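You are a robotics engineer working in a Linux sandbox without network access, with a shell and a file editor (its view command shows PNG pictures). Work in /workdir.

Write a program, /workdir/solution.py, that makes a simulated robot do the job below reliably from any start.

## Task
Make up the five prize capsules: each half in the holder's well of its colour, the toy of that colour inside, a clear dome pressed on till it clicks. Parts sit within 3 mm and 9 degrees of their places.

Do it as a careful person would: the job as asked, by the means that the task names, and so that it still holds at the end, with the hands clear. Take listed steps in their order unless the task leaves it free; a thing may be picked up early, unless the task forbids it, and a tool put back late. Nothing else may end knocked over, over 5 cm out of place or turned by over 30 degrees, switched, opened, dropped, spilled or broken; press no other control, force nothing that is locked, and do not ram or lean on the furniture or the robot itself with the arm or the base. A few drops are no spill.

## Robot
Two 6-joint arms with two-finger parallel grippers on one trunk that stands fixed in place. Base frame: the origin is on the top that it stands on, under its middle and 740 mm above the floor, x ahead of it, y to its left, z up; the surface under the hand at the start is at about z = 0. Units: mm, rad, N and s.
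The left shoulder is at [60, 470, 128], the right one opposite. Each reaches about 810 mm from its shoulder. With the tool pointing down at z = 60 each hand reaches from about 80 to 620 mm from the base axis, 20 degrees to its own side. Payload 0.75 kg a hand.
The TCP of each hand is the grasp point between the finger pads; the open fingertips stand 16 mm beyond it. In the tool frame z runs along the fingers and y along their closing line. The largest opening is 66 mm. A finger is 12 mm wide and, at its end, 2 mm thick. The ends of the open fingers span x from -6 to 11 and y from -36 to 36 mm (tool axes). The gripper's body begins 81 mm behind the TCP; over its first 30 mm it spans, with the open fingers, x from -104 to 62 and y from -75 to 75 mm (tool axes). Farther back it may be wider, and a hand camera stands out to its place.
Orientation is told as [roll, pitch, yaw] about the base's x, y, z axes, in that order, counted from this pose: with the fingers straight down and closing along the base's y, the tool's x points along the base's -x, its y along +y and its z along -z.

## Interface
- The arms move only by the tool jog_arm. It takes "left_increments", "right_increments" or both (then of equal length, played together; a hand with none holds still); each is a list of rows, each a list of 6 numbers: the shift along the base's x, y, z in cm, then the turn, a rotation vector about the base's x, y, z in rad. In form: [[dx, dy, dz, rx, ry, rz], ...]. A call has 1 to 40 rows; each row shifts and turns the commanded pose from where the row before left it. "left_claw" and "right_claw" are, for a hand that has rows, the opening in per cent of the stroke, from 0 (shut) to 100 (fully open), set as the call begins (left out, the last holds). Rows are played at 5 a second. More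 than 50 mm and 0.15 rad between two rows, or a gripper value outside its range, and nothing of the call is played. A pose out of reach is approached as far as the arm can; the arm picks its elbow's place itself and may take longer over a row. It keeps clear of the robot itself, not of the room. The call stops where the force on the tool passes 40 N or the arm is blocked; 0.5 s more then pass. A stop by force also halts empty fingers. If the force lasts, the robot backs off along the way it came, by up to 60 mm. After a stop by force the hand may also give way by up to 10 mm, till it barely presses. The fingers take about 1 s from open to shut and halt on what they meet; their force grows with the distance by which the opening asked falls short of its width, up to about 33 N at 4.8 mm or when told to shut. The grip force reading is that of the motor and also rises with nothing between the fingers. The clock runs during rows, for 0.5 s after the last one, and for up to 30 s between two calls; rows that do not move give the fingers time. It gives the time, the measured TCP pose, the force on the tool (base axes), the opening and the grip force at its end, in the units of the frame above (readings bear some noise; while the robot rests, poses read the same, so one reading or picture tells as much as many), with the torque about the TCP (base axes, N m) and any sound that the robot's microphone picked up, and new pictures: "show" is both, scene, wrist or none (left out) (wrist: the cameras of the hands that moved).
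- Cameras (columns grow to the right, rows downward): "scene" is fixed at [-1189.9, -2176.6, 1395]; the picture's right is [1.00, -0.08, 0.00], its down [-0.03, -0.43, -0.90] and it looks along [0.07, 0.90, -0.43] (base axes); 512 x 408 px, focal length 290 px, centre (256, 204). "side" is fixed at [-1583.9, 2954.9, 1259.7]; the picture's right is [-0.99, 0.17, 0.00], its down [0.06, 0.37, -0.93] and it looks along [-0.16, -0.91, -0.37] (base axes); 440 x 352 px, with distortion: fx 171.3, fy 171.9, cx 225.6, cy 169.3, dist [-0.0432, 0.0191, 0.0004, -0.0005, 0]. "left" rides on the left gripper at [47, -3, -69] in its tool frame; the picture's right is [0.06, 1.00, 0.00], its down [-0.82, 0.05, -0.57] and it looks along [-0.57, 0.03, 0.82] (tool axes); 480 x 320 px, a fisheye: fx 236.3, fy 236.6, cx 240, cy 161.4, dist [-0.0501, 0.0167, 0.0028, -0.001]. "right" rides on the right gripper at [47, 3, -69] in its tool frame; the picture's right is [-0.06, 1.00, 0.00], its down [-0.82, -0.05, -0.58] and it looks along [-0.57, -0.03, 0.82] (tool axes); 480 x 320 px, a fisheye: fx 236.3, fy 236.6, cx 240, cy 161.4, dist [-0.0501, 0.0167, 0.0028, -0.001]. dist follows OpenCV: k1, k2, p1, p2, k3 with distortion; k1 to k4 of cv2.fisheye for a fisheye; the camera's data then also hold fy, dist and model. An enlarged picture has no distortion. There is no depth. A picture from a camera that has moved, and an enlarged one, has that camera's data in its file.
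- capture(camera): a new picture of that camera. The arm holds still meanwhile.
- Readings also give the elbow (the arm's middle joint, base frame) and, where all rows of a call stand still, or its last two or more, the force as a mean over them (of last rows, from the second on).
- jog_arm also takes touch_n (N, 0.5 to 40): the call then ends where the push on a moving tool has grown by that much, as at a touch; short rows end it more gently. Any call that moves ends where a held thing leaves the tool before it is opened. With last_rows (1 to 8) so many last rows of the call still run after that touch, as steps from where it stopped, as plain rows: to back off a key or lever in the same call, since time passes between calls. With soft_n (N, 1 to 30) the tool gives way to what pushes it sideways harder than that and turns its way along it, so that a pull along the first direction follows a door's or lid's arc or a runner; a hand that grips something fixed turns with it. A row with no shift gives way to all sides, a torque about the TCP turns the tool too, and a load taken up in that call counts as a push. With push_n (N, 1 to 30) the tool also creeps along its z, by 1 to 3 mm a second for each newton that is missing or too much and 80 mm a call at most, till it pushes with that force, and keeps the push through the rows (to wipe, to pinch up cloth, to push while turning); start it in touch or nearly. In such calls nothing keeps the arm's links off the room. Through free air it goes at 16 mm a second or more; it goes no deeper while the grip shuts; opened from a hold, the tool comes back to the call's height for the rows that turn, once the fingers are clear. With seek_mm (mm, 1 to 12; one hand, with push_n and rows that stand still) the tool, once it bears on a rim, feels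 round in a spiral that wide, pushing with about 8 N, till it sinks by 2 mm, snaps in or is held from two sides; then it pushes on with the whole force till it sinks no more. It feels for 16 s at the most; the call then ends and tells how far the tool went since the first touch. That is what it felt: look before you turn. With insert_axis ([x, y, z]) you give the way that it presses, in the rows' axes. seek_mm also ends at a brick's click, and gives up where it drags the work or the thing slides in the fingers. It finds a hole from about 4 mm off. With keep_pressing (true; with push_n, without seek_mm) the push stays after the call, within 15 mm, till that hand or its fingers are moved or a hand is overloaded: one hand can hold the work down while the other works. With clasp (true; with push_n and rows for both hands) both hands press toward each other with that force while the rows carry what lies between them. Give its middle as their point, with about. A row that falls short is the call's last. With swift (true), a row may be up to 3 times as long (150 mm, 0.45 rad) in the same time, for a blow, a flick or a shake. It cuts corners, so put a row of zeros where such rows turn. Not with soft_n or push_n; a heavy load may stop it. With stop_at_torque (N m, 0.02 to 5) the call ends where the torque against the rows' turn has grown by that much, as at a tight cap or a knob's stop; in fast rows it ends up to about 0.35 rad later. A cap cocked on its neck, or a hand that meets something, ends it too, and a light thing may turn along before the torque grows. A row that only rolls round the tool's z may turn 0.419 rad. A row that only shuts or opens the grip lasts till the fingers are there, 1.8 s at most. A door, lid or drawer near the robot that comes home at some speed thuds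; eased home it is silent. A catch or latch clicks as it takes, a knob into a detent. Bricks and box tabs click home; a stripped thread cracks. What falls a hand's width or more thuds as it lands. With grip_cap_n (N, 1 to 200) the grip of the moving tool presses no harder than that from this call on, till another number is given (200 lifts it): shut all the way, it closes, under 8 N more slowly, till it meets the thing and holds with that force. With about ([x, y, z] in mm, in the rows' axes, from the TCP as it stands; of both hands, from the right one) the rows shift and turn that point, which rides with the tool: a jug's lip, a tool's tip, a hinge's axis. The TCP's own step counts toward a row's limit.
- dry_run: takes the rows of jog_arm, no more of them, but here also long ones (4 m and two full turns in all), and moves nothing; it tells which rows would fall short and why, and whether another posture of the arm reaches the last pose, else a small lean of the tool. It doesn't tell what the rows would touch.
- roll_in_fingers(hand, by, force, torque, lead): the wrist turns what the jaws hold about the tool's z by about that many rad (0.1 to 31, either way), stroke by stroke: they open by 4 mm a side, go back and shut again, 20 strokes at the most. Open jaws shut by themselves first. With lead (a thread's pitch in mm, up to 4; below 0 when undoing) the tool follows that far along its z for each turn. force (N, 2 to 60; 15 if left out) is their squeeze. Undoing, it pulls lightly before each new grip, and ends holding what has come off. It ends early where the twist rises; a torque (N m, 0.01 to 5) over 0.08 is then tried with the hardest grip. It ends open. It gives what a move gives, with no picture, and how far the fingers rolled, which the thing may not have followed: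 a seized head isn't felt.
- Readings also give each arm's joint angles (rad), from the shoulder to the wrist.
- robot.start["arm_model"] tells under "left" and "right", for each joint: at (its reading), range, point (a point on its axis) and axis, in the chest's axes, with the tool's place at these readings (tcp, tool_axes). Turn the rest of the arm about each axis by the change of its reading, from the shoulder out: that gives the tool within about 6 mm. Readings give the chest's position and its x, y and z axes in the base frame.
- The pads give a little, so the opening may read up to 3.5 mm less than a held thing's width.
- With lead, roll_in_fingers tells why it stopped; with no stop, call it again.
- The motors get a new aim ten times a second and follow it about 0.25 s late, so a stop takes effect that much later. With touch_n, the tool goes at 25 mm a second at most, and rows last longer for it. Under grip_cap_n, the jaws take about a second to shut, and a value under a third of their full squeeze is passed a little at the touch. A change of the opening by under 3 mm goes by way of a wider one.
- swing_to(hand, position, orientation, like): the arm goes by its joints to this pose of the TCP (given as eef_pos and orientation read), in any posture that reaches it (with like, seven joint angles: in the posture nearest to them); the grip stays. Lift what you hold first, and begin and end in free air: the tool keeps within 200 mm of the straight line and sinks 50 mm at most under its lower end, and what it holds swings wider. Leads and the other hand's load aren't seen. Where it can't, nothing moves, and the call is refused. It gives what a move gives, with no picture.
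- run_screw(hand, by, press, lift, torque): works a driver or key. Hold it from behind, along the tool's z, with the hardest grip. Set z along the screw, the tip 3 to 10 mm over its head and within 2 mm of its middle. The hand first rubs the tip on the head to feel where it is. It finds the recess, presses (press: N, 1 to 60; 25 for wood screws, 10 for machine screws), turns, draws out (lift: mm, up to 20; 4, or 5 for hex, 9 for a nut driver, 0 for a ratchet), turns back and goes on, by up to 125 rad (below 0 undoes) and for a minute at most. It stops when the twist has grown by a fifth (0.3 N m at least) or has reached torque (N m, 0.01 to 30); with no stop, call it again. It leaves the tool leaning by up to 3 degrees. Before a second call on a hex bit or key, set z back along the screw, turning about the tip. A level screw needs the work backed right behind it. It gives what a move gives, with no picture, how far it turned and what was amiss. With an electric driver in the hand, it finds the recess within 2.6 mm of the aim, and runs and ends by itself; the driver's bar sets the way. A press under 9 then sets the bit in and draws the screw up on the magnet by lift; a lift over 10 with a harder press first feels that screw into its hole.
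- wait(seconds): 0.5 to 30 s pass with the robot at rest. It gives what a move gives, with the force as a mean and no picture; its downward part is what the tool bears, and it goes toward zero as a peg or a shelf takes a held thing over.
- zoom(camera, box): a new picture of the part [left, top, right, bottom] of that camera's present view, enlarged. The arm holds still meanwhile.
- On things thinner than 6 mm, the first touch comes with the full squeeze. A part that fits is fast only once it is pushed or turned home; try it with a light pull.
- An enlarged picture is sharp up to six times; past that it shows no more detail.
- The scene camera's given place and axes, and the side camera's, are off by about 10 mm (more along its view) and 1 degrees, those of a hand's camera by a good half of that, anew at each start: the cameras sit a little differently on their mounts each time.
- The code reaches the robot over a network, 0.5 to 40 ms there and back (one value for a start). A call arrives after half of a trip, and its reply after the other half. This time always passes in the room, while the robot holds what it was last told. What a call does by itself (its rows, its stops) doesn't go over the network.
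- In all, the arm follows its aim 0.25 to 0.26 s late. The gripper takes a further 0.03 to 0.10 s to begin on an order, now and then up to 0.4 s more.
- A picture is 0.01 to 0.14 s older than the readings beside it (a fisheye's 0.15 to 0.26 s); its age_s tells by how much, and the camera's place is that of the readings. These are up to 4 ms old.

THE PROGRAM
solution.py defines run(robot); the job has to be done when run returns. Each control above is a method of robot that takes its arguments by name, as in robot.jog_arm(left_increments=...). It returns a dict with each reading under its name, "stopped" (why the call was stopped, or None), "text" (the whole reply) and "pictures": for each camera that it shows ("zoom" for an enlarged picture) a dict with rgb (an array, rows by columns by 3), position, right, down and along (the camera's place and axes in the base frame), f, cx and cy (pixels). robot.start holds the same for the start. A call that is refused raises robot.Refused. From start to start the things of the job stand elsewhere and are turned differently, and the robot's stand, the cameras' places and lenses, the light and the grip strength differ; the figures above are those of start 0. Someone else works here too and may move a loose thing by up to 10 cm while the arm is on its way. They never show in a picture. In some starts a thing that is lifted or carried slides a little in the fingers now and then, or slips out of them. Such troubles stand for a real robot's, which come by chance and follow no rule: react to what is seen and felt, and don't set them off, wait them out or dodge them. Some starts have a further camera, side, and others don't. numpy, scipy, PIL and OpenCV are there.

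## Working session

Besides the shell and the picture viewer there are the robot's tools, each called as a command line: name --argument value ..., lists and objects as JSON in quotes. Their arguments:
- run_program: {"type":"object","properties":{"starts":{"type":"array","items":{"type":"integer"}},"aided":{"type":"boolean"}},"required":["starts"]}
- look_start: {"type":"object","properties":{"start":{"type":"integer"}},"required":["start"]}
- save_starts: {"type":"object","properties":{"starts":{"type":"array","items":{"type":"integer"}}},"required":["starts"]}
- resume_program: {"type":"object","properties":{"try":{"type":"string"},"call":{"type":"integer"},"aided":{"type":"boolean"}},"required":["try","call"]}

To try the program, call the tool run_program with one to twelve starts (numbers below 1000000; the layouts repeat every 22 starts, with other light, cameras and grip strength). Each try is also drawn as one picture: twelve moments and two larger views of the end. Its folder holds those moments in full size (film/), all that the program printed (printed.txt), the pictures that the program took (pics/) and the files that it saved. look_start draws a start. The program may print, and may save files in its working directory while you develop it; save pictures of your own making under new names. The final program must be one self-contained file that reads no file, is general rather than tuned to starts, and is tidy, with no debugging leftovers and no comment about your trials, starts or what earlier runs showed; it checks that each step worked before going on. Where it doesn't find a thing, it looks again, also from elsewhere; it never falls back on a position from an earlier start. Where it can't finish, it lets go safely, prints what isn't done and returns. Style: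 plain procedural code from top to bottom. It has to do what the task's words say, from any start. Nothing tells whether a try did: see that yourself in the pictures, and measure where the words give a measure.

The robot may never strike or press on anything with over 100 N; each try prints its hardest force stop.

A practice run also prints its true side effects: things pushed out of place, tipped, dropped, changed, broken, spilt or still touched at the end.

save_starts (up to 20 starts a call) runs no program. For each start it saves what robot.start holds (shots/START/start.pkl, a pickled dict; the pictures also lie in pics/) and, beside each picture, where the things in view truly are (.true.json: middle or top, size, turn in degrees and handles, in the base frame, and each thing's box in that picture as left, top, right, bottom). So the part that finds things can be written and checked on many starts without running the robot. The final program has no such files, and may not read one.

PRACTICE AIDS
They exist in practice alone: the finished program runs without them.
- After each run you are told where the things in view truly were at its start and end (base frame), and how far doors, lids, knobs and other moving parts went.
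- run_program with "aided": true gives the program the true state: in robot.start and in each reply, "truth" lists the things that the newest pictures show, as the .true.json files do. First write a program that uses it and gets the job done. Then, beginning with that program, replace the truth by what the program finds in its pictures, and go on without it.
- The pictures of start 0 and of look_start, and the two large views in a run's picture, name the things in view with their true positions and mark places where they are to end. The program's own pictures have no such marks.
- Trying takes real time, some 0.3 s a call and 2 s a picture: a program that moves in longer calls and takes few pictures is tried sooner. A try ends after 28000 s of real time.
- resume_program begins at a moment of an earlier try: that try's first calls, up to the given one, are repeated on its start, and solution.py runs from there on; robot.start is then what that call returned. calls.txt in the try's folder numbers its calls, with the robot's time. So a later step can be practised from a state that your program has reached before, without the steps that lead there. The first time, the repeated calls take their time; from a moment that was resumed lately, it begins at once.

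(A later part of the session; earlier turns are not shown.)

```bash
cd /workdir/dev; ls ../runs | tail -15; ./sm ../runs/021_* 2>&1 | tail -80; for d in ../runs/021_*; do echo $d; cat $d/printed.txt | head -5; done
```

```text
020_start3
020_start6
020_start7
021_start27
021_start31
021_start35
021_start36
021_start37
021_start38
021_start39
021_start40
021_start41
021_start42
021_start43
021_start44
== 021_start27
 [241]! the held thing left the   toy red: [241]T: it slipped out of the fingers [246]review_well>(half toy)
  toy green: [317]SHORT
== 021_start31
 [110]! the force on the tool pa [111]! the force on the tool pa [112]! the force on the tool pa  half red: [112]T: the way was blocked [118]find_holder_again [122]review_well>()
  dome pink: [636]SHORT
== 021_start35
 [297]! the held thing left the   toy green: [297]T: it slipped out of the fingers [306]review_well>(half)
  toy pink: [350]T: it slipped out of the fingers [351]! the held thing left the  [363]review_well>(half)
  dome red: [425]SHORT
== 021_start36
  half red: [128]see_seat>None
== 021_start37
== 021_start38
== 021_start39
 [314]! the held thing left the   toy green: [314]T: it slipped out of the fingers [323]review_well>(half) [446]! the held thing left the  [446]T: it slipped out of the fingers [455]review_well>(half) [470]SHORT
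== 021_start40
  half blue: [208]SHORT
  toy red: [302]measure_held>False
  toy blue: [463]SHORT
== 021_start41
  half pink: [186]SHORT
== 021_start42
 [64]SHORT  toy red: [265]SHORT
== 021_start43
  half pink: [212]SHORT [354]! the held thing left the 
  toy green: [354]T: it slipped out of the fingers [363]review_well>(half)
  toy blue: [377]SHORT [379]measure_held>False
== 021_start44
  half pink: [242]SHORT
../runs/021_start27
../runs/021_start31
../runs/021_start35
../runs/021_start36
../runs/021_start37
../runs/021_start38
../runs/021_start39
../runs/021_start40
../runs/021_start41
../runs/021_start42
../runs/021_start43
../runs/021_start44
```

```bash
cd /workdir/dev; wc -l src/*.py; cat src/10_head.py src/20_geom.py
```

```text
   69 src/10_head.py
  247 src/20_geom.py
  122 src/30_view.py
  265 src/40_holder.py
  145 src/50_parts.py
  142 src/60_map.py
  174 src/70_plan.py
  524 src/80_job.py
   99 src/90_rec.py
 1787 total
"""Make up five prize capsules: halves into their wells, toys inside, domes pressed on.

The arms' readings are several degrees off, so each arm first calibrates itself on the
holder with its hand camera. Every part is then found, measured from close by, gripped,
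measured again in the fingers and set in its place. Units are mm, rad and N.
"""
from itertools import combinations, permutations

import cv2
import numpy as np
from scipy.optimize import least_squares

HANDS = ("left", "right")
UP = np.array([0.0, 0.0, 1.0])

# Colours, once the table is made grey: lowest hue, highest hue, least saturation.
COLOURS = {"red": (-9, 12, 0.5), "yellow": (34, 62, 0.55), "green": (88, 132, 0.38),
           "blue": (212, 232, 0.44), "pink": (-38, -10, 0.33)}

# The holder, in its own frame: x along the row of wells, origin on the table.
HOLDER_SIZE = np.array([340.0, 90.0, 27.0])
WELL_PITCH = 66.0
RING_RADIUS = 30.45

# The parts: radius and height, the height of their foot in a finished capsule, and of the fingertips on them.
STEPS = ("half", "toy", "dome")
PART_SIZE = {"half": (24.7, 32.0), "toy": (16.0, 23.0), "dome": (24.7, 26.0)}
SEAT = {"half": 12.0, "toy": 16.0, "dome": 38.0}
GRIP_HEIGHT = {"half": 18.0, "dome": 6.0}
LOWEST_GRIP = {"half": 12.0, "dome": 1.0}
# Toys are held as high as their flanks are steep, for the fingers reach only a little way into a half.
TOYS = {"red": "car", "yellow": "duck", "green": "frog", "blue": "die", "pink": "pig"}
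TOY_GRIP_HEIGHT = {"car": 10.0, "duck": 9.5, "frog": 5.0, "die": 13.0, "pig": 9.0}
MOST_TROUBLES = 4   # per step, before it is given up
MOUTH_RADIUS, MOUTH_HEIGHT = 19.2, 44.0

# The round parts: (radius, height) along their outline, and of further circles that show as edges.
SHAPES = {"half": {"walls": [[(21.0, 0), (22.8, 4), (24.2, 8), (24.7, 12), (24.7, 26), (21.8, 31), (20.9, 32)]],
                   "lines": [(MOUTH_RADIUS, 32), (20.9, 32), (21.8, 31), (24.7, 26)]},
          "dome": {"walls": [[(24.8, 0), (24.6, 10), (24.2, 14), (22.6, 18), (19.0, 22), (14.5, 25.5)],
                             [(22.3, 0), (22.1, 10), (21.9, 13.5), (20.7, 17), (18.1, 20.3), (13.5, 23.5)]],
                   "lines": [(24.8, 0), (24.8, 2.9), (22.3, 0)]}}
LEAST_SCORE = {"half": 0.42, "dome": 0.33}

# The hand, in the tool frame.
FINGERS_DOWN = np.diag([-1.0, 1.0, -1.0])
OPEN_GAP = 66.0
GRIP_FORCE = {"half": 15.0, "toy": 15.0, "dome": 24.0}
GUARD_FORCE = 15.0
TIP = np.array([2.5, 0.0, 16.0])
JOINTS = [0, 1, 3, 4, 5, 6]
SLACK = np.array([3.2, 10.5, 8.0, 0.0, 4.0, 0.0]) * 1e-3   # half of each joint's dead band
LEANS = np.arange(-4, 9) * 0.07
SAG = 12.0   # how far below its path the hand may pass
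WIDE_VIEW = [60, 0, 420, 320]
VIEW_SIZE = 480

# The robot's stand and its mast, which leans back, as upright cylinders (x, y, radius, top).
STAND = [(0, 0, 50, 52), (0, 0, 38, 105), (-8, 0, 24, 150), (-28, 0, 24, 195), (-50, 0, 24, 240), (-75, 0, 24, 400)]

# The map of the table.
GRID_STEP = 3.0
GRID = np.moveaxis(np.mgrid[-60:840:GRID_STEP, -660:660:GRID_STEP, 0:1], 0, -1)[:, :, 0]


class Trouble(Exception):
    """A step has not worked."""


# ---------------------------------------------------------------- geometry

def turn(vector):
    return cv2.Rodrigues(np.array(vector, float))[0]


def turn_vector(rotation):
    if np.trace(rotation) > 2.9999:
        return (rotation - rotation.T)[[2, 0, 1], [1, 2, 0]] / 2
    return cv2.Rodrigues(np.ascontiguousarray(rotation))[0].ravel()


def frame(rotation, origin):
    pose = np.eye(4)
    pose[:3, :3], pose[:3, 3] = rotation, origin
    return pose


def frame_of_axes(axes, origin):
    u, _, vt = np.linalg.svd(np.array(axes, float).T)
    return frame(u @ vt, origin)


def nudge(six):
    """The pose of a rotation vector followed by a shift."""
    return frame(turn(six[:3]), six[3:6])


def flat_frame(x, y, yaw):
    return frame(turn(UP * yaw), [x, y, 0.0])


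def inverse(pose):
    return frame(pose[:3, :3].T, -pose[:3, :3].T @ pose[:3, 3])


def carry(pose, points):
    return np.asarray(points, float) @ pose[:3, :3].T + pose[:3, 3]


def shifted(pose, shift):
    return frame(pose[:3, :3], pose[:3, 3] + shift)


def unit(vectors):
    return vectors / (np.linalg.norm(vectors, axis=-1, keepdims=True) + 1e-12)


def apart(a, b):
    """The distance between two points as seen from above."""
    return np.hypot(a[0] - b[0], a[1] - b[1])


def wrap(angle):
    return (angle + np.pi) % (2 * np.pi) - np.pi


def circle(count):
    angles = np.arange(count) * 2 * np.pi / count
    return np.c_[np.cos(angles), np.sin(angles), np.zeros(count)]


def hand_pose(tip, yaw, lean=0.0, roll=0.0):
    """Tool pose with the fingertips at tip. The camera faces along yaw; with lean the fingers do too."""
    rotation = turn(UP * yaw) @ turn([0, -lean, 0]) @ turn([roll, 0, 0]) @ FINGERS_DOWN
    return frame(rotation, np.asarray(tip, float) - rotation @ TIP)


# ---------------------------------------------------------------- arms

def make_arm(start, hand):
    """An arm's state. It has two chains of joints: as the motors read it, and as it truly stands."""
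    model, chest = start["arm_model"][hand], np.array(start["chest position"])
    points = np.array(model["point"])[JOINTS] + chest
    tool = frame_of_axes(model["tool_axes"], np.array(model["tcp"]) + chest)
    chain = {"at": np.array(model["at"])[JOINTS], "points": points, "tool": tool,
             "axes": unit(np.array(model["axis"])[JOINTS])}
    arm = {"name": hand, "read": chain, "true": chain, "errors": np.zeros(18), "shoulder": points[1],
           "side": np.sign(points[1, 1]), "wrist": np.linalg.norm(points[4] - tool[:3, 3]),
           "stretch": np.linalg.norm(points[2] - points[1]) + np.linalg.norm(points[4] - points[2]),
           "slack": np.zeros(6), "sightings": [], "held": None, "lost": None, "heard": "", "parked": False}
    take_readings(arm, start)
    picture = start["pictures"][hand]
    camera = frame_of_axes([picture["right"], picture["down"], picture["along"]], picture["position"])
    arm["mount"] = arm["given mount"] = inverse(tool_pose(arm)) @ camera
    arm["lens"] = {key: picture[key] for key in ("f", "cx", "cy")}
    return arm


def corrected(arm, errors):
    """The true chain and camera mount, given the errors of the joints, of the arm's foot and of the mount."""
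    chain, foot = arm["read"], frame(np.eye(3), arm["shoulder"])
    base = foot @ nudge(errors[6:12]) @ inverse(foot)
    return ({"at": chain["at"] - errors[:6], "points": carry(base, chain["points"]), "tool": base @ chain["tool"],
             "axes": chain["axes"] @ base[:3, :3].T}, arm["given mount"] @ nudge(errors[12:]))


def forward(chain, joints):
    """Tool pose and Jacobian at these joint angles."""
    pose, points, axes = np.eye(4), [], []
    for axis, point, angle in zip(chain["axes"], chain["points"], joints - chain["at"]):
        points.append(carry(pose, point))
        axes.append(pose[:3, :3] @ axis)
        rotation = turn(axis * angle)
        pose = pose @ frame(rotation, point - rotation @ point)
    pose = pose @ chain["tool"]
    return pose, np.hstack([np.cross(axes, pose[:3, 3] - np.array(points)), axes]).T


def solve_joints(chain, goal, joints):
    joints = np.array(joints, float)
    for _ in range(30):
        pose, jacobian = forward(chain, joints)
        error = np.r_[goal[:3, 3] - pose[:3, 3], turn_vector(goal[:3, :3] @ pose[:3, :3].T)]
        if np.abs(error[:3]).max() < 0.01 and np.abs(error[3:]).max() < 5e-5:
            break
        step = np.linalg.lstsq(jacobian, error, rcond=None)[0]
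        joints += step / max(1.0, np.abs(step).max() / 0.3)
    return joints


def take_readings(arm, reply):
    hand = arm["name"]
    roll, pitch, yaw = reply[hand + "_orientation"]
    rotation = turn(UP * yaw) @ turn([0, pitch, 0]) @ turn([roll, 0, 0]) @ FINGERS_DOWN
    rough = np.array(reply[hand + "_joint angles"])[JOINTS]
    arm["joints"] = solve_joints(arm["read"], frame(rotation, reply[hand + "_eef_pos"]), rough)
    arm["gap"] = reply[hand + "_finger_gap"]


def tool_pose(arm):
    """Where the tool truly is, as far as the calibration knows."""
    return forward(arm["true"], arm["joints"])[0]


def held_foot(arm):
    """Where the foot of the held part is."""
    return (tool_pose(arm) @ arm["held"]["hold"])[:3, 3]


def bearing(arm, point):
    return np.arctan2(point[1] - arm["shoulder"][1], point[0] - arm["shoulder"][0])


def between(arm, a, b, share):
    """A pose on the straight way from a to b, on which the wrist never turns past its ends."""
    headings = [bearing(arm, pose[:3, 3]) for pose in (a, b)]
    twists = [wrap(np.arctan2(-pose[0, 1], pose[1, 1]) - heading) for pose, heading in zip((a, b), headings)]
    spin = UP * (twists[1] - twists[0] + wrap(headings[1] - headings[0]))
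    lean = turn_vector(turn(-spin) @ b[:3, :3] @ a[:3, :3].T)
    return frame(turn(spin * share) @ turn(lean * share) @ a[:3, :3], a[:3, 3] + (b[:3, 3] - a[:3, 3]) * share)


def spare_reach(arm, pose):
    """How much farther the arm could stretch at this pose, keeping its elbow a little bent."""
    wrist = pose[:3, 3] - pose[:3, 2] * arm["wrist"]
    return arm["stretch"] - 12 - np.linalg.norm(wrist - arm["shoulder"])


def spare_room(arm, pose):
    """How much nearer to its shoulder the hand could come before the robot stops it."""
    body = carry(pose, [[62, y, -70] for y in range(-90, 91, 45)] + [[0, -95, -70], [0, 95, -70], [-104, 0, -81]])
    return np.linalg.norm((body - arm["shoulder"])[:, :2], axis=1).min() - 78


def within_reach(arm, pose):
    """The pose, drawn toward the shoulder as far as is needed to reach it."""
    inward = unit((arm["shoulder"] - pose[:3, 3]) * [1, 1, 0])
    while spare_reach(arm, pose) < 0 and apart(arm["shoulder"], pose[:, 3]) > 200:
        pose = shifted(pose, inward * 3)
    return pose


def jog(robot, arm, rows, **options):
    reply = robot.jog_arm(**{arm["name"] + "_increments": rows}, **options)
    take_readings(arm, reply)
    arm["heard"] += str(reply.get("heard", ""))
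    arm["parked"] = False
    if arm["held"] and arm["gap"] < 0.6 * arm["held"]["gap"]:
        arm["held"], arm["lost"] = None, dict(arm["held"], place=held_foot(arm) * [1, 1, 0])
        raise Trouble("it slipped out of the fingers")
    return reply


def follow(robot, arm, path, rest=1, gap=None, **options):
    """Go through these joint readings, taking up the slack of the joints that turn back."""
    aims, slack = [forward(arm["read"], arm["joints"])[0]], arm["slack"]
    for last, joints in zip([arm["joints"]] + path, path):
        wanted = np.where(np.abs(joints - last) > 7e-4, np.sign(joints - last) * SLACK, slack)
        slack = slack + np.clip(wanted - slack, -0.021, 0.021)
        aims.append(forward(arm["read"], joints + slack - arm["slack"])[0])
    rows = []
    for a, b in zip(aims, aims[1:]):
        row = np.r_[(b[:3, 3] - a[:3, 3]) / 10, turn_vector(b[:3, :3] @ a[:3, :3].T)]
        parts = int(np.ceil(max(np.linalg.norm(row[:3]) / 4.9, np.linalg.norm(row[3:]) / 0.149, 1e-6)))
        rows += [(row / parts).tolist()] * parts
    if gap is not None:
        options[arm["name"] + "_claw"] = float(np.clip(100 * gap / OPEN_GAP, 0, 100))
    short = np.abs(path[-1] - arm["joints"]).max() < 0.15
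    reply = jog(robot, arm, (rows + [[0.0] * 6] * rest)[:40], **options)
    lag = slack + path[-1] - arm["joints"] if short else slack * 0.7
    arm["slack"] = np.zeros(6) if reply["stopped"] else np.clip(lag, -SLACK, SLACK)
    return reply


def move(robot, arm, goal, stride=30.0, rest=1, **options):
    """Go straight to a true tool pose."""
    start = tool_pose(arm)
    distance = np.linalg.norm(goal[:3, 3] - start[:3, 3])
    angle = 8 * np.linalg.norm(turn_vector(between(arm, start, goal, 1 / 8)[:3, :3] @ start[:3, :3].T))
    count = int(min(max(1, np.ceil(distance / stride), np.ceil(angle / 0.11)), 38 - rest))
    path = [arm["joints"]]
    for row in range(1, count + 1):
        path.append(solve_joints(arm["true"], between(arm, start, goal, row / count), path[-1]))
    return follow(robot, arm, path[1:], rest, **options)


def tip_error(arm, goal):
    return carry(goal, TIP) - carry(tool_pose(arm), TIP)


def trim(robot, arm, error):
    """Shift the fingertips sideways by the wrist alone, which has little slack."""
    pose, jacobian = forward(arm["true"], arm["joints"])
    slopes = jacobian[:3, 3:5].T + np.cross(jacobian[3:, 3:5].T, pose[:3, :3] @ TIP)
    change = 0.75 * np.linalg.solve(slopes[:, :2].T, error[:2])
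    change = np.where(np.abs(change) > 2e-3, np.clip(change, -0.02, 0.02), 0.0)
    follow(robot, arm, [arm["joints"] + np.r_[0, 0, 0, change, 0]])


def settle(robot, arm, goal, tolerance=0.9, tries=7):
    """Creep up on a pose until the fingertips are within a tolerance that widens with each try."""
    for attempt in range(tries):
        error = tip_error(arm, goal)
        if abs(error[2]) > 2 + 0.3 * attempt or np.linalg.norm(error[:2]) > 3.5:
            move(robot, arm, shifted(goal, UP * (1.0 if error[2] < 0 else 0.0)), stride=6.0, rest=2)
        elif np.linalg.norm(error[:2]) > tolerance + 0.1 * attempt:
            trim(robot, arm, error)
        else:
            return


def set_gap(robot, arm, gap, **options):
    rows = [[0.0] * 6] * int(3 + abs(gap - arm["gap"]) / 14)
    return jog(robot, arm, rows, **{arm["name"] + "_claw": float(np.clip(100 * gap / OPEN_GAP, 0, 100))}, **options)
```

```bash
cd /workdir/dev; cat src/30_view.py src/40_holder.py
```

```text
# ---------------------------------------------------------------- pictures

def take_view(robot, arm, box=WIDE_VIEW):
    picture = robot.zoom(camera=arm["name"], box=[float(side) for side in box])["pictures"]["zoom"]
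    view = {"arm": arm, "joints": arm["joints"], "gap": arm["gap"], "rgb": picture["rgb"],
            "f": picture["f"], "centre": np.array([picture["cx"], picture["cy"]])}
    return place_view(view)


def place_view(view):
    """Set the view's tool and camera poses from the arm's present calibration."""
    arm = view["arm"]
    view["tool"] = forward(arm["true"], view["joints"])[0]
    view["camera"] = view["tool"] @ arm["mount"]
    return view


def view_of(robot, arm, point, radius):
    """An enlarged picture of the ball of this radius about a point."""
    local = carry(inverse(tool_pose(arm) @ arm["mount"]), point)
    off_axis = np.arctan2(np.hypot(*local[:2]), local[2])
    lens = arm["lens"]
    middle = unit(local[:2]) * lens["f"] * off_axis * (1 - 0.045 * off_axis ** 2) + [lens["cx"], lens["cy"]]
    half = np.clip(lens["f"] * np.arctan(radius / np.linalg.norm(local)), 40, 150)
    middle = np.clip(middle, [half, half], [480 - half, 320 - half])
    return take_view(robot, arm, np.r_[middle - half, middle + half])


def pixels(view, local):
    return local[..., :2] / np.maximum(local[..., 2:], 1e-3) * view["f"] + view["centre"]


def project(view, points):
    return pixels(view, carry(inverse(view["camera"]), points))


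def rays(view, spots):
    """Directions, in the base frame, in which these pixels look."""
    flat = (np.asarray(spots, float) - view["centre"]) / view["f"]
    return unit(np.concatenate([flat, np.ones_like(flat[..., :1])], -1)) @ view["camera"][:3, :3].T


def on_plane(view, spots, height):
    origin, directions = view["camera"][:3, 3], rays(view, spots)
    return origin + directions * ((height - origin[2]) / np.minimum(directions[..., 2:], -1e-3))


def sample(image, spots):
    """The image's values at these pixels; nan outside it."""
    spots = np.clip(spots, -10, 5000).astype(np.float32)
    return cv2.remap(image, np.ascontiguousarray(spots[..., 0]), np.ascontiguousarray(spots[..., 1]),
                     cv2.INTER_LINEAR, borderMode=cv2.BORDER_CONSTANT, borderValue=(np.nan,) * 4)


def measure_white(views):
    """The table's colour as this camera sees it: the commonest tint below the hand."""
    found = []
    for view in views:
        rows, columns = np.mgrid[0:480:6, 0:480:6]
        spots = np.dstack([columns, rows])
        under = (rays(view, spots)[..., 2] < -0.8) & (finger_mask(view)[rows, columns] == 0)
        found.append(view["rgb"][rows[under], columns[under]].astype(np.float32) + 0.5)
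    found = np.vstack(found)
    white = np.median(found, 0)
    for _ in range(3):
        tint = found / white
        white = np.median(found[np.ptp(tint, axis=1) < 0.08 * tint.max(1)], 0)
    return white.astype(np.float32)


def balanced(view, blur=0.6):
    """The picture with the table made grey and about as bright as 1; glare comes out white."""
    white = view["arm"]["white"]
    image = np.minimum((view["rgb"].astype(np.float32) + 0.5) / white, 255 / white.max())
    return cv2.GaussianBlur(image, (0, 0), blur)


def hue_planes(image):
    """Hue (degrees, from -60 on), saturation and brightness."""
    hue, saturation, brightness = cv2.split(cv2.cvtColor(np.nan_to_num(image), cv2.COLOR_RGB2HSV))
    return (hue + 60) % 360 - 60, saturation, brightness


def colour_masks(image, paler=0.0):
    hue, saturation, brightness = hue_planes(image)
    return {name: (hue > low) & (hue < high) & (saturation > least - paler) & (brightness > 0.3)
            for name, (low, high, least) in COLOURS.items()}


def finger_mask(view, margin=1.5):
    """Pixels that the hand's own fingers may cover."""
    mask = np.zeros((VIEW_SIZE, VIEW_SIZE), np.uint8)
    to_camera = inverse(view["arm"]["mount"])
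    for side in (-1, 1):
        corners = [[x, side * (view["gap"] / 2 + y), z]
                   for z, low, high, thick in ((16.4, -3, 8, 2.6), (-35, -11.5, 28, 23), (-70, -20, 20, 45))
                   for x in (low, high) for y in (0.6, thick)]
        spots = np.clip(pixels(view, carry(to_camera, corners)), -2e4, 2e4)
        cv2.fillConvexPoly(mask, cv2.convexHull(spots.astype(np.int32)), 1)
    return (cv2.distanceTransform(1 - mask, cv2.DIST_L2, 3) <= margin * view["f"] / 90).astype(np.uint8)


def edge_profiles(view, image, local, outward, along, reach):
    """Colour profiles across the edges of a model given in the camera's frame."""
    spots = pixels(view, local)
    tangent = unit(pixels(view, local + along * 0.1) - spots)
    normals = np.c_[-tangent[:, 1], tangent[:, 0]]
    normals *= np.sign(((pixels(view, local + outward * 0.1) - spots) * normals).sum(1))[:, None]
    steps = np.arange(-reach - 2, reach + 2.1, 0.5)
    return spots, normals, steps[4:-4], sample(image, spots[:, None] + steps[:, None] * normals[:, None])


def strongest_edges(steps, rise, allowed, least):
    """Per profile: whether it has a clear allowed rise, and where that lies."""
    rise = np.nan_to_num(rise)
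    rows = np.arange(len(rise))
    peak = np.clip((rise * allowed).argmax(1), 1, rise.shape[1] - 2)
    before, top, after = rise[rows, peak - 1], rise[rows, peak], rise[rows, peak + 1]
    found = allowed[rows, peak] & (top > least) & (top >= before) & (top >= after)
    return found, steps[peak] + 0.25 * (before - after) / np.minimum(before - 2 * top + after, -1e-6)


# ---------------------------------------------------------------- holder and calibration

def holder_edges():
    """Points on the rings' outer edges and round the holder's top, their normals and their well (5: none)."""
    points, normals, wells = [], [], []
    for well in range(5):
        points.append(circle(48) * RING_RADIUS + well_in_holder(well, HOLDER_SIZE[2]))
        normals.append(circle(48))
        wells += [well] * 48
    for normal in circle(4).round():
        along = np.cross(UP, normal)
        length = abs(along @ HOLDER_SIZE) - 10
        spread = np.linspace(-0.5, 0.5, int(length / 7))[:, None] * length
        points.append(normal * HOLDER_SIZE / 2 + along * spread + UP * (HOLDER_SIZE[2] - 0.2))
        normals.append(np.tile(normal, (len(spread), 1)))
        wells += [5] * len(spread)
    return np.vstack(points), np.vstack(normals), np.array(wells)


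def well_in_holder(well, height=0.0):
    return np.array([(well - 2) * WELL_PITCH, 0.0, height])


def find_rings(view):
    """The middle pixel of each colour's ring: a blob of its size that lies on the bright holder."""
    image, fingers, found = balanced(view), finger_mask(view), []
    masks = colour_masks(image, 0.16)
    masks["red"] |= masks.pop("pink")   # a pink ring's edges blend to red
    for colour, mask in masks.items():
        mask = cv2.morphologyEx(mask.astype(np.uint8), cv2.MORPH_CLOSE, np.ones((5, 5)))
        for contour in cv2.findContours(mask, cv2.RETR_EXTERNAL, cv2.CHAIN_APPROX_NONE)[0]:
            hull = cv2.convexHull(contour)[:, 0]
            if len(contour) < 30 or hull.min() < 2 or hull.max() > 477 or fingers[hull[:, 1], hull[:, 0]].any():
                continue
            middle, sides, _ = cv2.minAreaRect(on_plane(view, hull, HOLDER_SIZE[2])[:, :2].astype(np.float32))
            middle = np.r_[middle, HOLDER_SIZE[2]]
            around = sample(image, project(view, middle + circle(32) * (max(sides) / 2 + 4))[None])[0].min(1)
            if 42 < min(sides) <= max(sides) < 95 and (around > 1.2).mean() > 0.5:
                ring = cv2.fillConvexPoly(np.zeros_like(mask), hull, 1) & mask
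                hue, saturation, _ = hue_planes(image[ring > 0][None])
                pink = colour == "red" and np.median(hue[saturation >= np.percentile(saturation, 60)]) < -5
                found.append((cv2.contourArea(hull), "pink" if pink else colour, middle))
    rings = {}
    for _, colour, middle in sorted(found, key=lambda ring: -ring[0]):
        if colour not in rings and all(np.linalg.norm(middle - other) > 30 for other in rings.values()):
            rings[colour] = middle
    return {colour: project(view, middle) for colour, middle in rings.items()}


def order_of_wells(views):
    """The wells' colours from one end of the holder to the other, or None if the views leave that in doubt."""
    gaps = []
    for view in views:
        rings = {colour: on_plane(view, spot, HOLDER_SIZE[2]) for colour, spot in find_rings(view).items()}
        gaps += [(a, b, np.linalg.norm(rings[a] - rings[b]) / WELL_PITCH) for a, b in combinations(rings, 2)]
    orders = sorted((sum(min(abs(abs(order.index(a) - order.index(b)) - gap), 1) for a, b, gap in gaps), order)
                    for order in permutations(COLOURS) if order[0] > order[-1])
    return orders[0][1] if orders[0][0] < orders[1][0] - 1.5 else None


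def guess_holder(view, order, tolerance=3.0):
    """A rough pose of the holder in the camera's frame from the rings in view, or None."""
    rings = find_rings(view)
    if len(rings) < 3:
        return None
    model = np.array([well_in_holder(order.index(colour), HOLDER_SIZE[2]) for colour in rings])
    spots = np.array(list(rings.values()))
    places = on_plane(view, spots, HOLDER_SIZE[2])[:, :2]
    axis, middle = np.polyfit(model[:, 0], places, 1)
    guess = inverse(view["camera"]) @ flat_frame(*middle, np.arctan2(axis[1], axis[0]))
    fit = least_squares(lambda six: np.r_[(pixels(view, carry(guess @ nudge(six), model)) - spots).ravel(),
                                          six[:2] / 0.06], np.zeros(6), x_scale=[0.01] * 3 + [1] * 3)
    return guess @ nudge(fit.x) if np.abs(fit.fun[:-2]).max() < tolerance else None


def behind_posts(eye, points, posts):
    """Which points are hidden from the eye by upright cylinders (x, y, radius, bottom, top)."""
    hidden = np.zeros(len(points), bool)
    for x, y, radius, bottom, top in posts:
        heights = np.linspace(bottom, top, 9)[:, None]
        share = (heights - points[:, 2]) / (eye[2] - points[:, 2])
        passing = points[:, :2] + share[..., None] * (eye - points)[:, :2]
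        hidden |= ((np.linalg.norm(passing - [x, y], axis=2) < radius) & (share > 0)).any(0)
    return hidden


def fit_holder(view, order, guess, posts=(), reaches=(7, 4, 2), pull=0.0):
    """Fit the holder's pose in the camera's frame to its edges.

    Gives the pose, the number of edge points that agree with it (none unless rings are among them) and its
    covariance. pull holds the tilt near the guess; posts, in the holder's frame, hide edges behind them.
    """
    points, normals, wells = holder_edges()
    image, fingers, pose = balanced(view), finger_mask(view, 3.0).astype(np.float32), guess
    sign = np.where(wells == 5, -1, 1)
    values = np.zeros(7)   # the pose's change, then the pixels by which bright parts look too large
    for reach in reaches:
        local, eye = carry(pose, points), inverse(pose)[:3, 3]
        spots, across, steps, profiles = edge_profiles(
            view, image, local, normals @ pose[:3, :3].T, np.cross(UP, normals) @ pose[:3, :3].T, reach)
        pale = profiles.min(2)
        masks = colour_masks(profiles, 0.1)
        plain = profiles.max(2) < 1.55 * pale
        inside = plain & (wells == 5)[:, None]
        for well, colour in enumerate(order):
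            inside[wells == well] = masks[colour][wells == well]
        rise = sign[:, None] * (pale[:, 5:-3] - pale[:, 3:-5]) / np.fmax(pale[:, 8:], pale[:, :-8])
        found, offset = strongest_edges(steps, rise, inside[:, :-8] & plain[:, 8:], 0.05)
        found &= (sample(fingers, spots[None])[0] == 0) & (local[:, 2] > 20) & ~behind_posts(eye, points, posts)
        wall = ((pixels(view, carry(pose, points * [1, 1, 0])) - spots) * across).sum(1)
        found &= (wells < 5) | (wall < -0.5) | (wall > reach + 3)
        if found.sum() < 30:
            return None, 0, None
        edges = (spots + offset[:, None] * across)[found]

        def misfit(values):
            miss = ((pixels(view, carry(guess @ nudge(values), points[found])) - edges) * across[found]).sum(1)
            miss = miss - values[6] * sign[found]
            return np.r_[np.arcsinh(miss * 6 / reach) * reach / 6, values[:2] * pull, values[6]]

        fit = least_squares(misfit, values, x_scale=[0.01] * 3 + [1] * 4)
        values, pose = fit.x, guess @ nudge(fit.x)
    covariance = np.linalg.pinv(fit.jac.T @ fit.jac)[:6, :6] * 0.6 ** 2
    agreeing = wells[found][np.abs(fit.fun[:-3]) < 0.4]
    return pose, len(agreeing) * ((agreeing < 5).sum() >= 25), covariance


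def locate_fingertips(views):
    """The point between the open fingertips in the camera's frame, from the mean of like views."""
    view, given = views[0], inverse(views[0]["arm"]["given mount"])
    image = np.log(np.mean([other["rgb"].mean(2) for other in views], 0).astype(np.float32) + 20)
    points, outward, along = [], [], []
    for side in (-1, 1):
        y = side * (view["gap"] / 2 + 0.6)
        for a, b, normal in (([7.5, y, 15.7], [-2.7, y, 16.4], [0, 0, 1]),
                             ([-2.7, y, 16.4], [-7.0, y, -10.6], [-1, 0, 0]),
                             ([7.5, y + side * 1.7, 15.7], [14.3, y + side * 8.0, -1.0], [1, side, 1])):
            points += list(np.linspace(a, b, 12)[2:-2])
            outward += [normal] * 8
            along += [np.subtract(b, a)] * 8
    local = carry(given, points)
    outward, along = np.array(outward) @ given[:3, :3].T, unit(np.array(along)) @ given[:3, :3].T
    across = edge_profiles(view, image, local, outward, along, 1)[1]
    shift = np.zeros(3)
    for step, count, width in ((1.5, 10, 2.0), (0.5, 4, 1.0), (0.15, 5, 0.7)):
        grid = np.mgrid[-count:count + 1, -count:count + 1, -count:count + 1].reshape(3, -1).T
        trials = shift + grid * step
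        spots = pixels(view, local + trials[:, None])
        rise = sample(image, spots + across * width) - sample(image, spots - across * width)
        shift = trials[np.nan_to_num(rise).mean(1).argmax()]
    return carry(given, TIP) + shift


def know_camera(arm, views):
    """Learn the camera's colour cast and where it sits against the fingers."""
    arm["tips"] = locate_fingertips(views)
    arm["errors"][15:] = carry(inverse(arm["given mount"]), TIP) - arm["tips"]
    arm["true"], arm["mount"] = corrected(arm, arm["errors"])
    arm["white"] = measure_white([place_view(view) for view in views])
    arm["wide"] = {"f": views[0]["f"], "centre": views[0]["centre"]}


def add_sighting(view, order, guess=None):
    """Keep the holder's pose in this view for the calibration, if it is seen well."""
    guess = guess_holder(view, order) if guess is None else guess
    if guess is None:
        return False
    pose, count, covariance = fit_holder(view, order, guess)
    if count < 110:
        return False
    arm_play = np.diag([0.002] * 3 + [0.4] * 3) ** 2
    weight = np.linalg.cholesky(np.linalg.inv(covariance + arm_play)).T
    view["arm"]["sightings"].append({"joints": view["joints"], "holder": pose, "weight": weight})
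    return True


def calibrate(arms):
    """Fit each arm's errors and the holder's place to all sightings. Gives the holder's pose."""
    arms = [arm for arm in arms if arm["sightings"]]
    last = arms[0]["sightings"][-1]
    seen = forward(arms[0]["true"], last["joints"])[0] @ arms[0]["mount"] @ last["holder"]
    spread = np.r_[[0.06] * 6, 0.012, 0.012, 0.003, [2.0] * 3, [0.012] * 3, [6.0] * 3]

    def misfit(values):
        holder, misses = flat_frame(*values[:3]), []
        for arm, errors in zip(arms, values[3:].reshape(len(arms), -1)):
            chain, mount = corrected(arm, errors)
            for sighting in arm["sightings"]:
                miss = inverse(forward(chain, sighting["joints"])[0] @ mount @ sighting["holder"]) @ holder
                misses.append(2 * np.arcsinh(sighting["weight"] @ np.r_[turn_vector(miss[:3, :3]), miss[:3, 3]] / 2))
            misses += [(carry(mount, arm["tips"]) - TIP) / 0.3, errors / spread]
        return np.concatenate(misses)

    values = np.concatenate([[*seen[:2, 3], np.arctan2(seen[1, 0], seen[0, 0])]] + [arm["errors"] for arm in arms])
    scales = np.r_[10, 10, 0.05, np.tile(spread, len(arms))]
    values = least_squares(misfit, values, x_scale=scales, ftol=1e-3, max_nfev=15).x
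    for arm, errors in zip(arms, values[3:].reshape(len(arms), -1)):
        arm["errors"] = errors
        arm["true"], arm["mount"] = corrected(arm, errors)
    return flat_frame(*values[:3])


def park(robot, arm):
    """Take the hand up and out of the other arm's way."""
    pose = tool_pose(arm)
    if pose[2, 3] < 150:
        move(robot, arm, within_reach(arm, shifted(pose, UP * (170 - pose[2, 3]))))
    move(robot, arm, hand_pose(arm["shoulder"] * [1, 1, 0] + [190, 0, 230], 0.0), stride=45.0)
    arm["parked"] = True


def survey(robot, arm):
    """Wide pictures of this arm's side of the table, from above everything that stands on it."""
    views = []
    for x, y, yaw, lean in ((260, 440, 0.3, 0.0), (440, 400, 0.0, 0.1), (480, 290, -0.3, 0.25), (430, 120, -0.3, 0.3),
                            (310, 70, 0.0, 0.0), (170, 40, -0.3, 0.0), (100, 150, -1.2, -0.1), (170, 260, -0.4, 0.0)):
        pose = hand_pose([x, y * arm["side"], 235], yaw * arm["side"], lean)
        move(robot, arm, within_reach(arm, pose), stride=45.0, rest=3)
        views.append(take_view(robot, arm))
    return views


def view_holder(robot, arm, middle, twist, lean, height, aside=0.0):
    """A wide picture of the holder with the hand turned and leant as asked."""
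    heading = bearing(arm, middle)
    yaw = heading + twist
    tip = middle + UP * height + turn(UP * heading) @ [0, aside, 0] \
        - turn(UP * yaw) @ [np.tan(lean) * height + 10, 0, 0]
    move(robot, arm, within_reach(arm, hand_pose(tip, yaw, lean)), stride=40.0, rest=3)
    return take_view(robot, arm)


def find_order(robot, arms, views):
    """The wells' colours in their order, from more pictures if these do not show the whole holder."""
    for attempt in range(7):
        order = order_of_wells(views)
        if order and sum([add_sighting(view, order) for view in views]):
            return order
        seen = [on_plane(view, spot, HOLDER_SIZE[2]) for view in views for spot in find_rings(view).values()]
        middle = np.median(seen, 0) if seen else np.array([150.0 + 50 * attempt, 0.0, 0.0])
        arm = arms[attempt % 2]
        views.append(view_holder(robot, arm, middle, arm["side"] * (1.0 - 0.5 * (attempt // 2)), 0.0, 190.0))
        park(robot, arm)
    raise Trouble("the holder was not found")


def calibrate_on_holder(robot, arms, order):
    """Let each hand look at the holder in varied postures until it is calibrated. Gives the holder's pose."""
    holder = calibrate(arms)
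    for arm in arms:
        for twist, lean, height, aside in ((0, 0, 130, 0), (0.8, 0, 90, 0), (0.5, 0.4, 100, 0), (-0.5, 0.4, 100, 0),
                                           (-0.8, 0, 90, 0), (-0.2, 0.2, 70, 0), (0.3, 0.1, 110, 50),
                                           (-0.3, 0.1, 110, -50), (1.2, 0.1, 140, 0), (-1.2, 0.1, 140, 0)):
            if aside and len(arm["sightings"]) >= 6:
                break
            view = view_holder(robot, arm, carry(holder, UP * HOLDER_SIZE[2]), twist, lean, height, aside)
            expected = inverse(view["camera"]) @ holder
            if add_sighting(view, order) or (len(arm["sightings"]) > 2 and add_sighting(view, order, expected)):
                holder = calibrate(arms)
        park(robot, arm)
        if len(arm["sightings"]) < 4:
            raise Trouble("the %s hand could not see the holder well enough" % arm["name"])
    return holder
```

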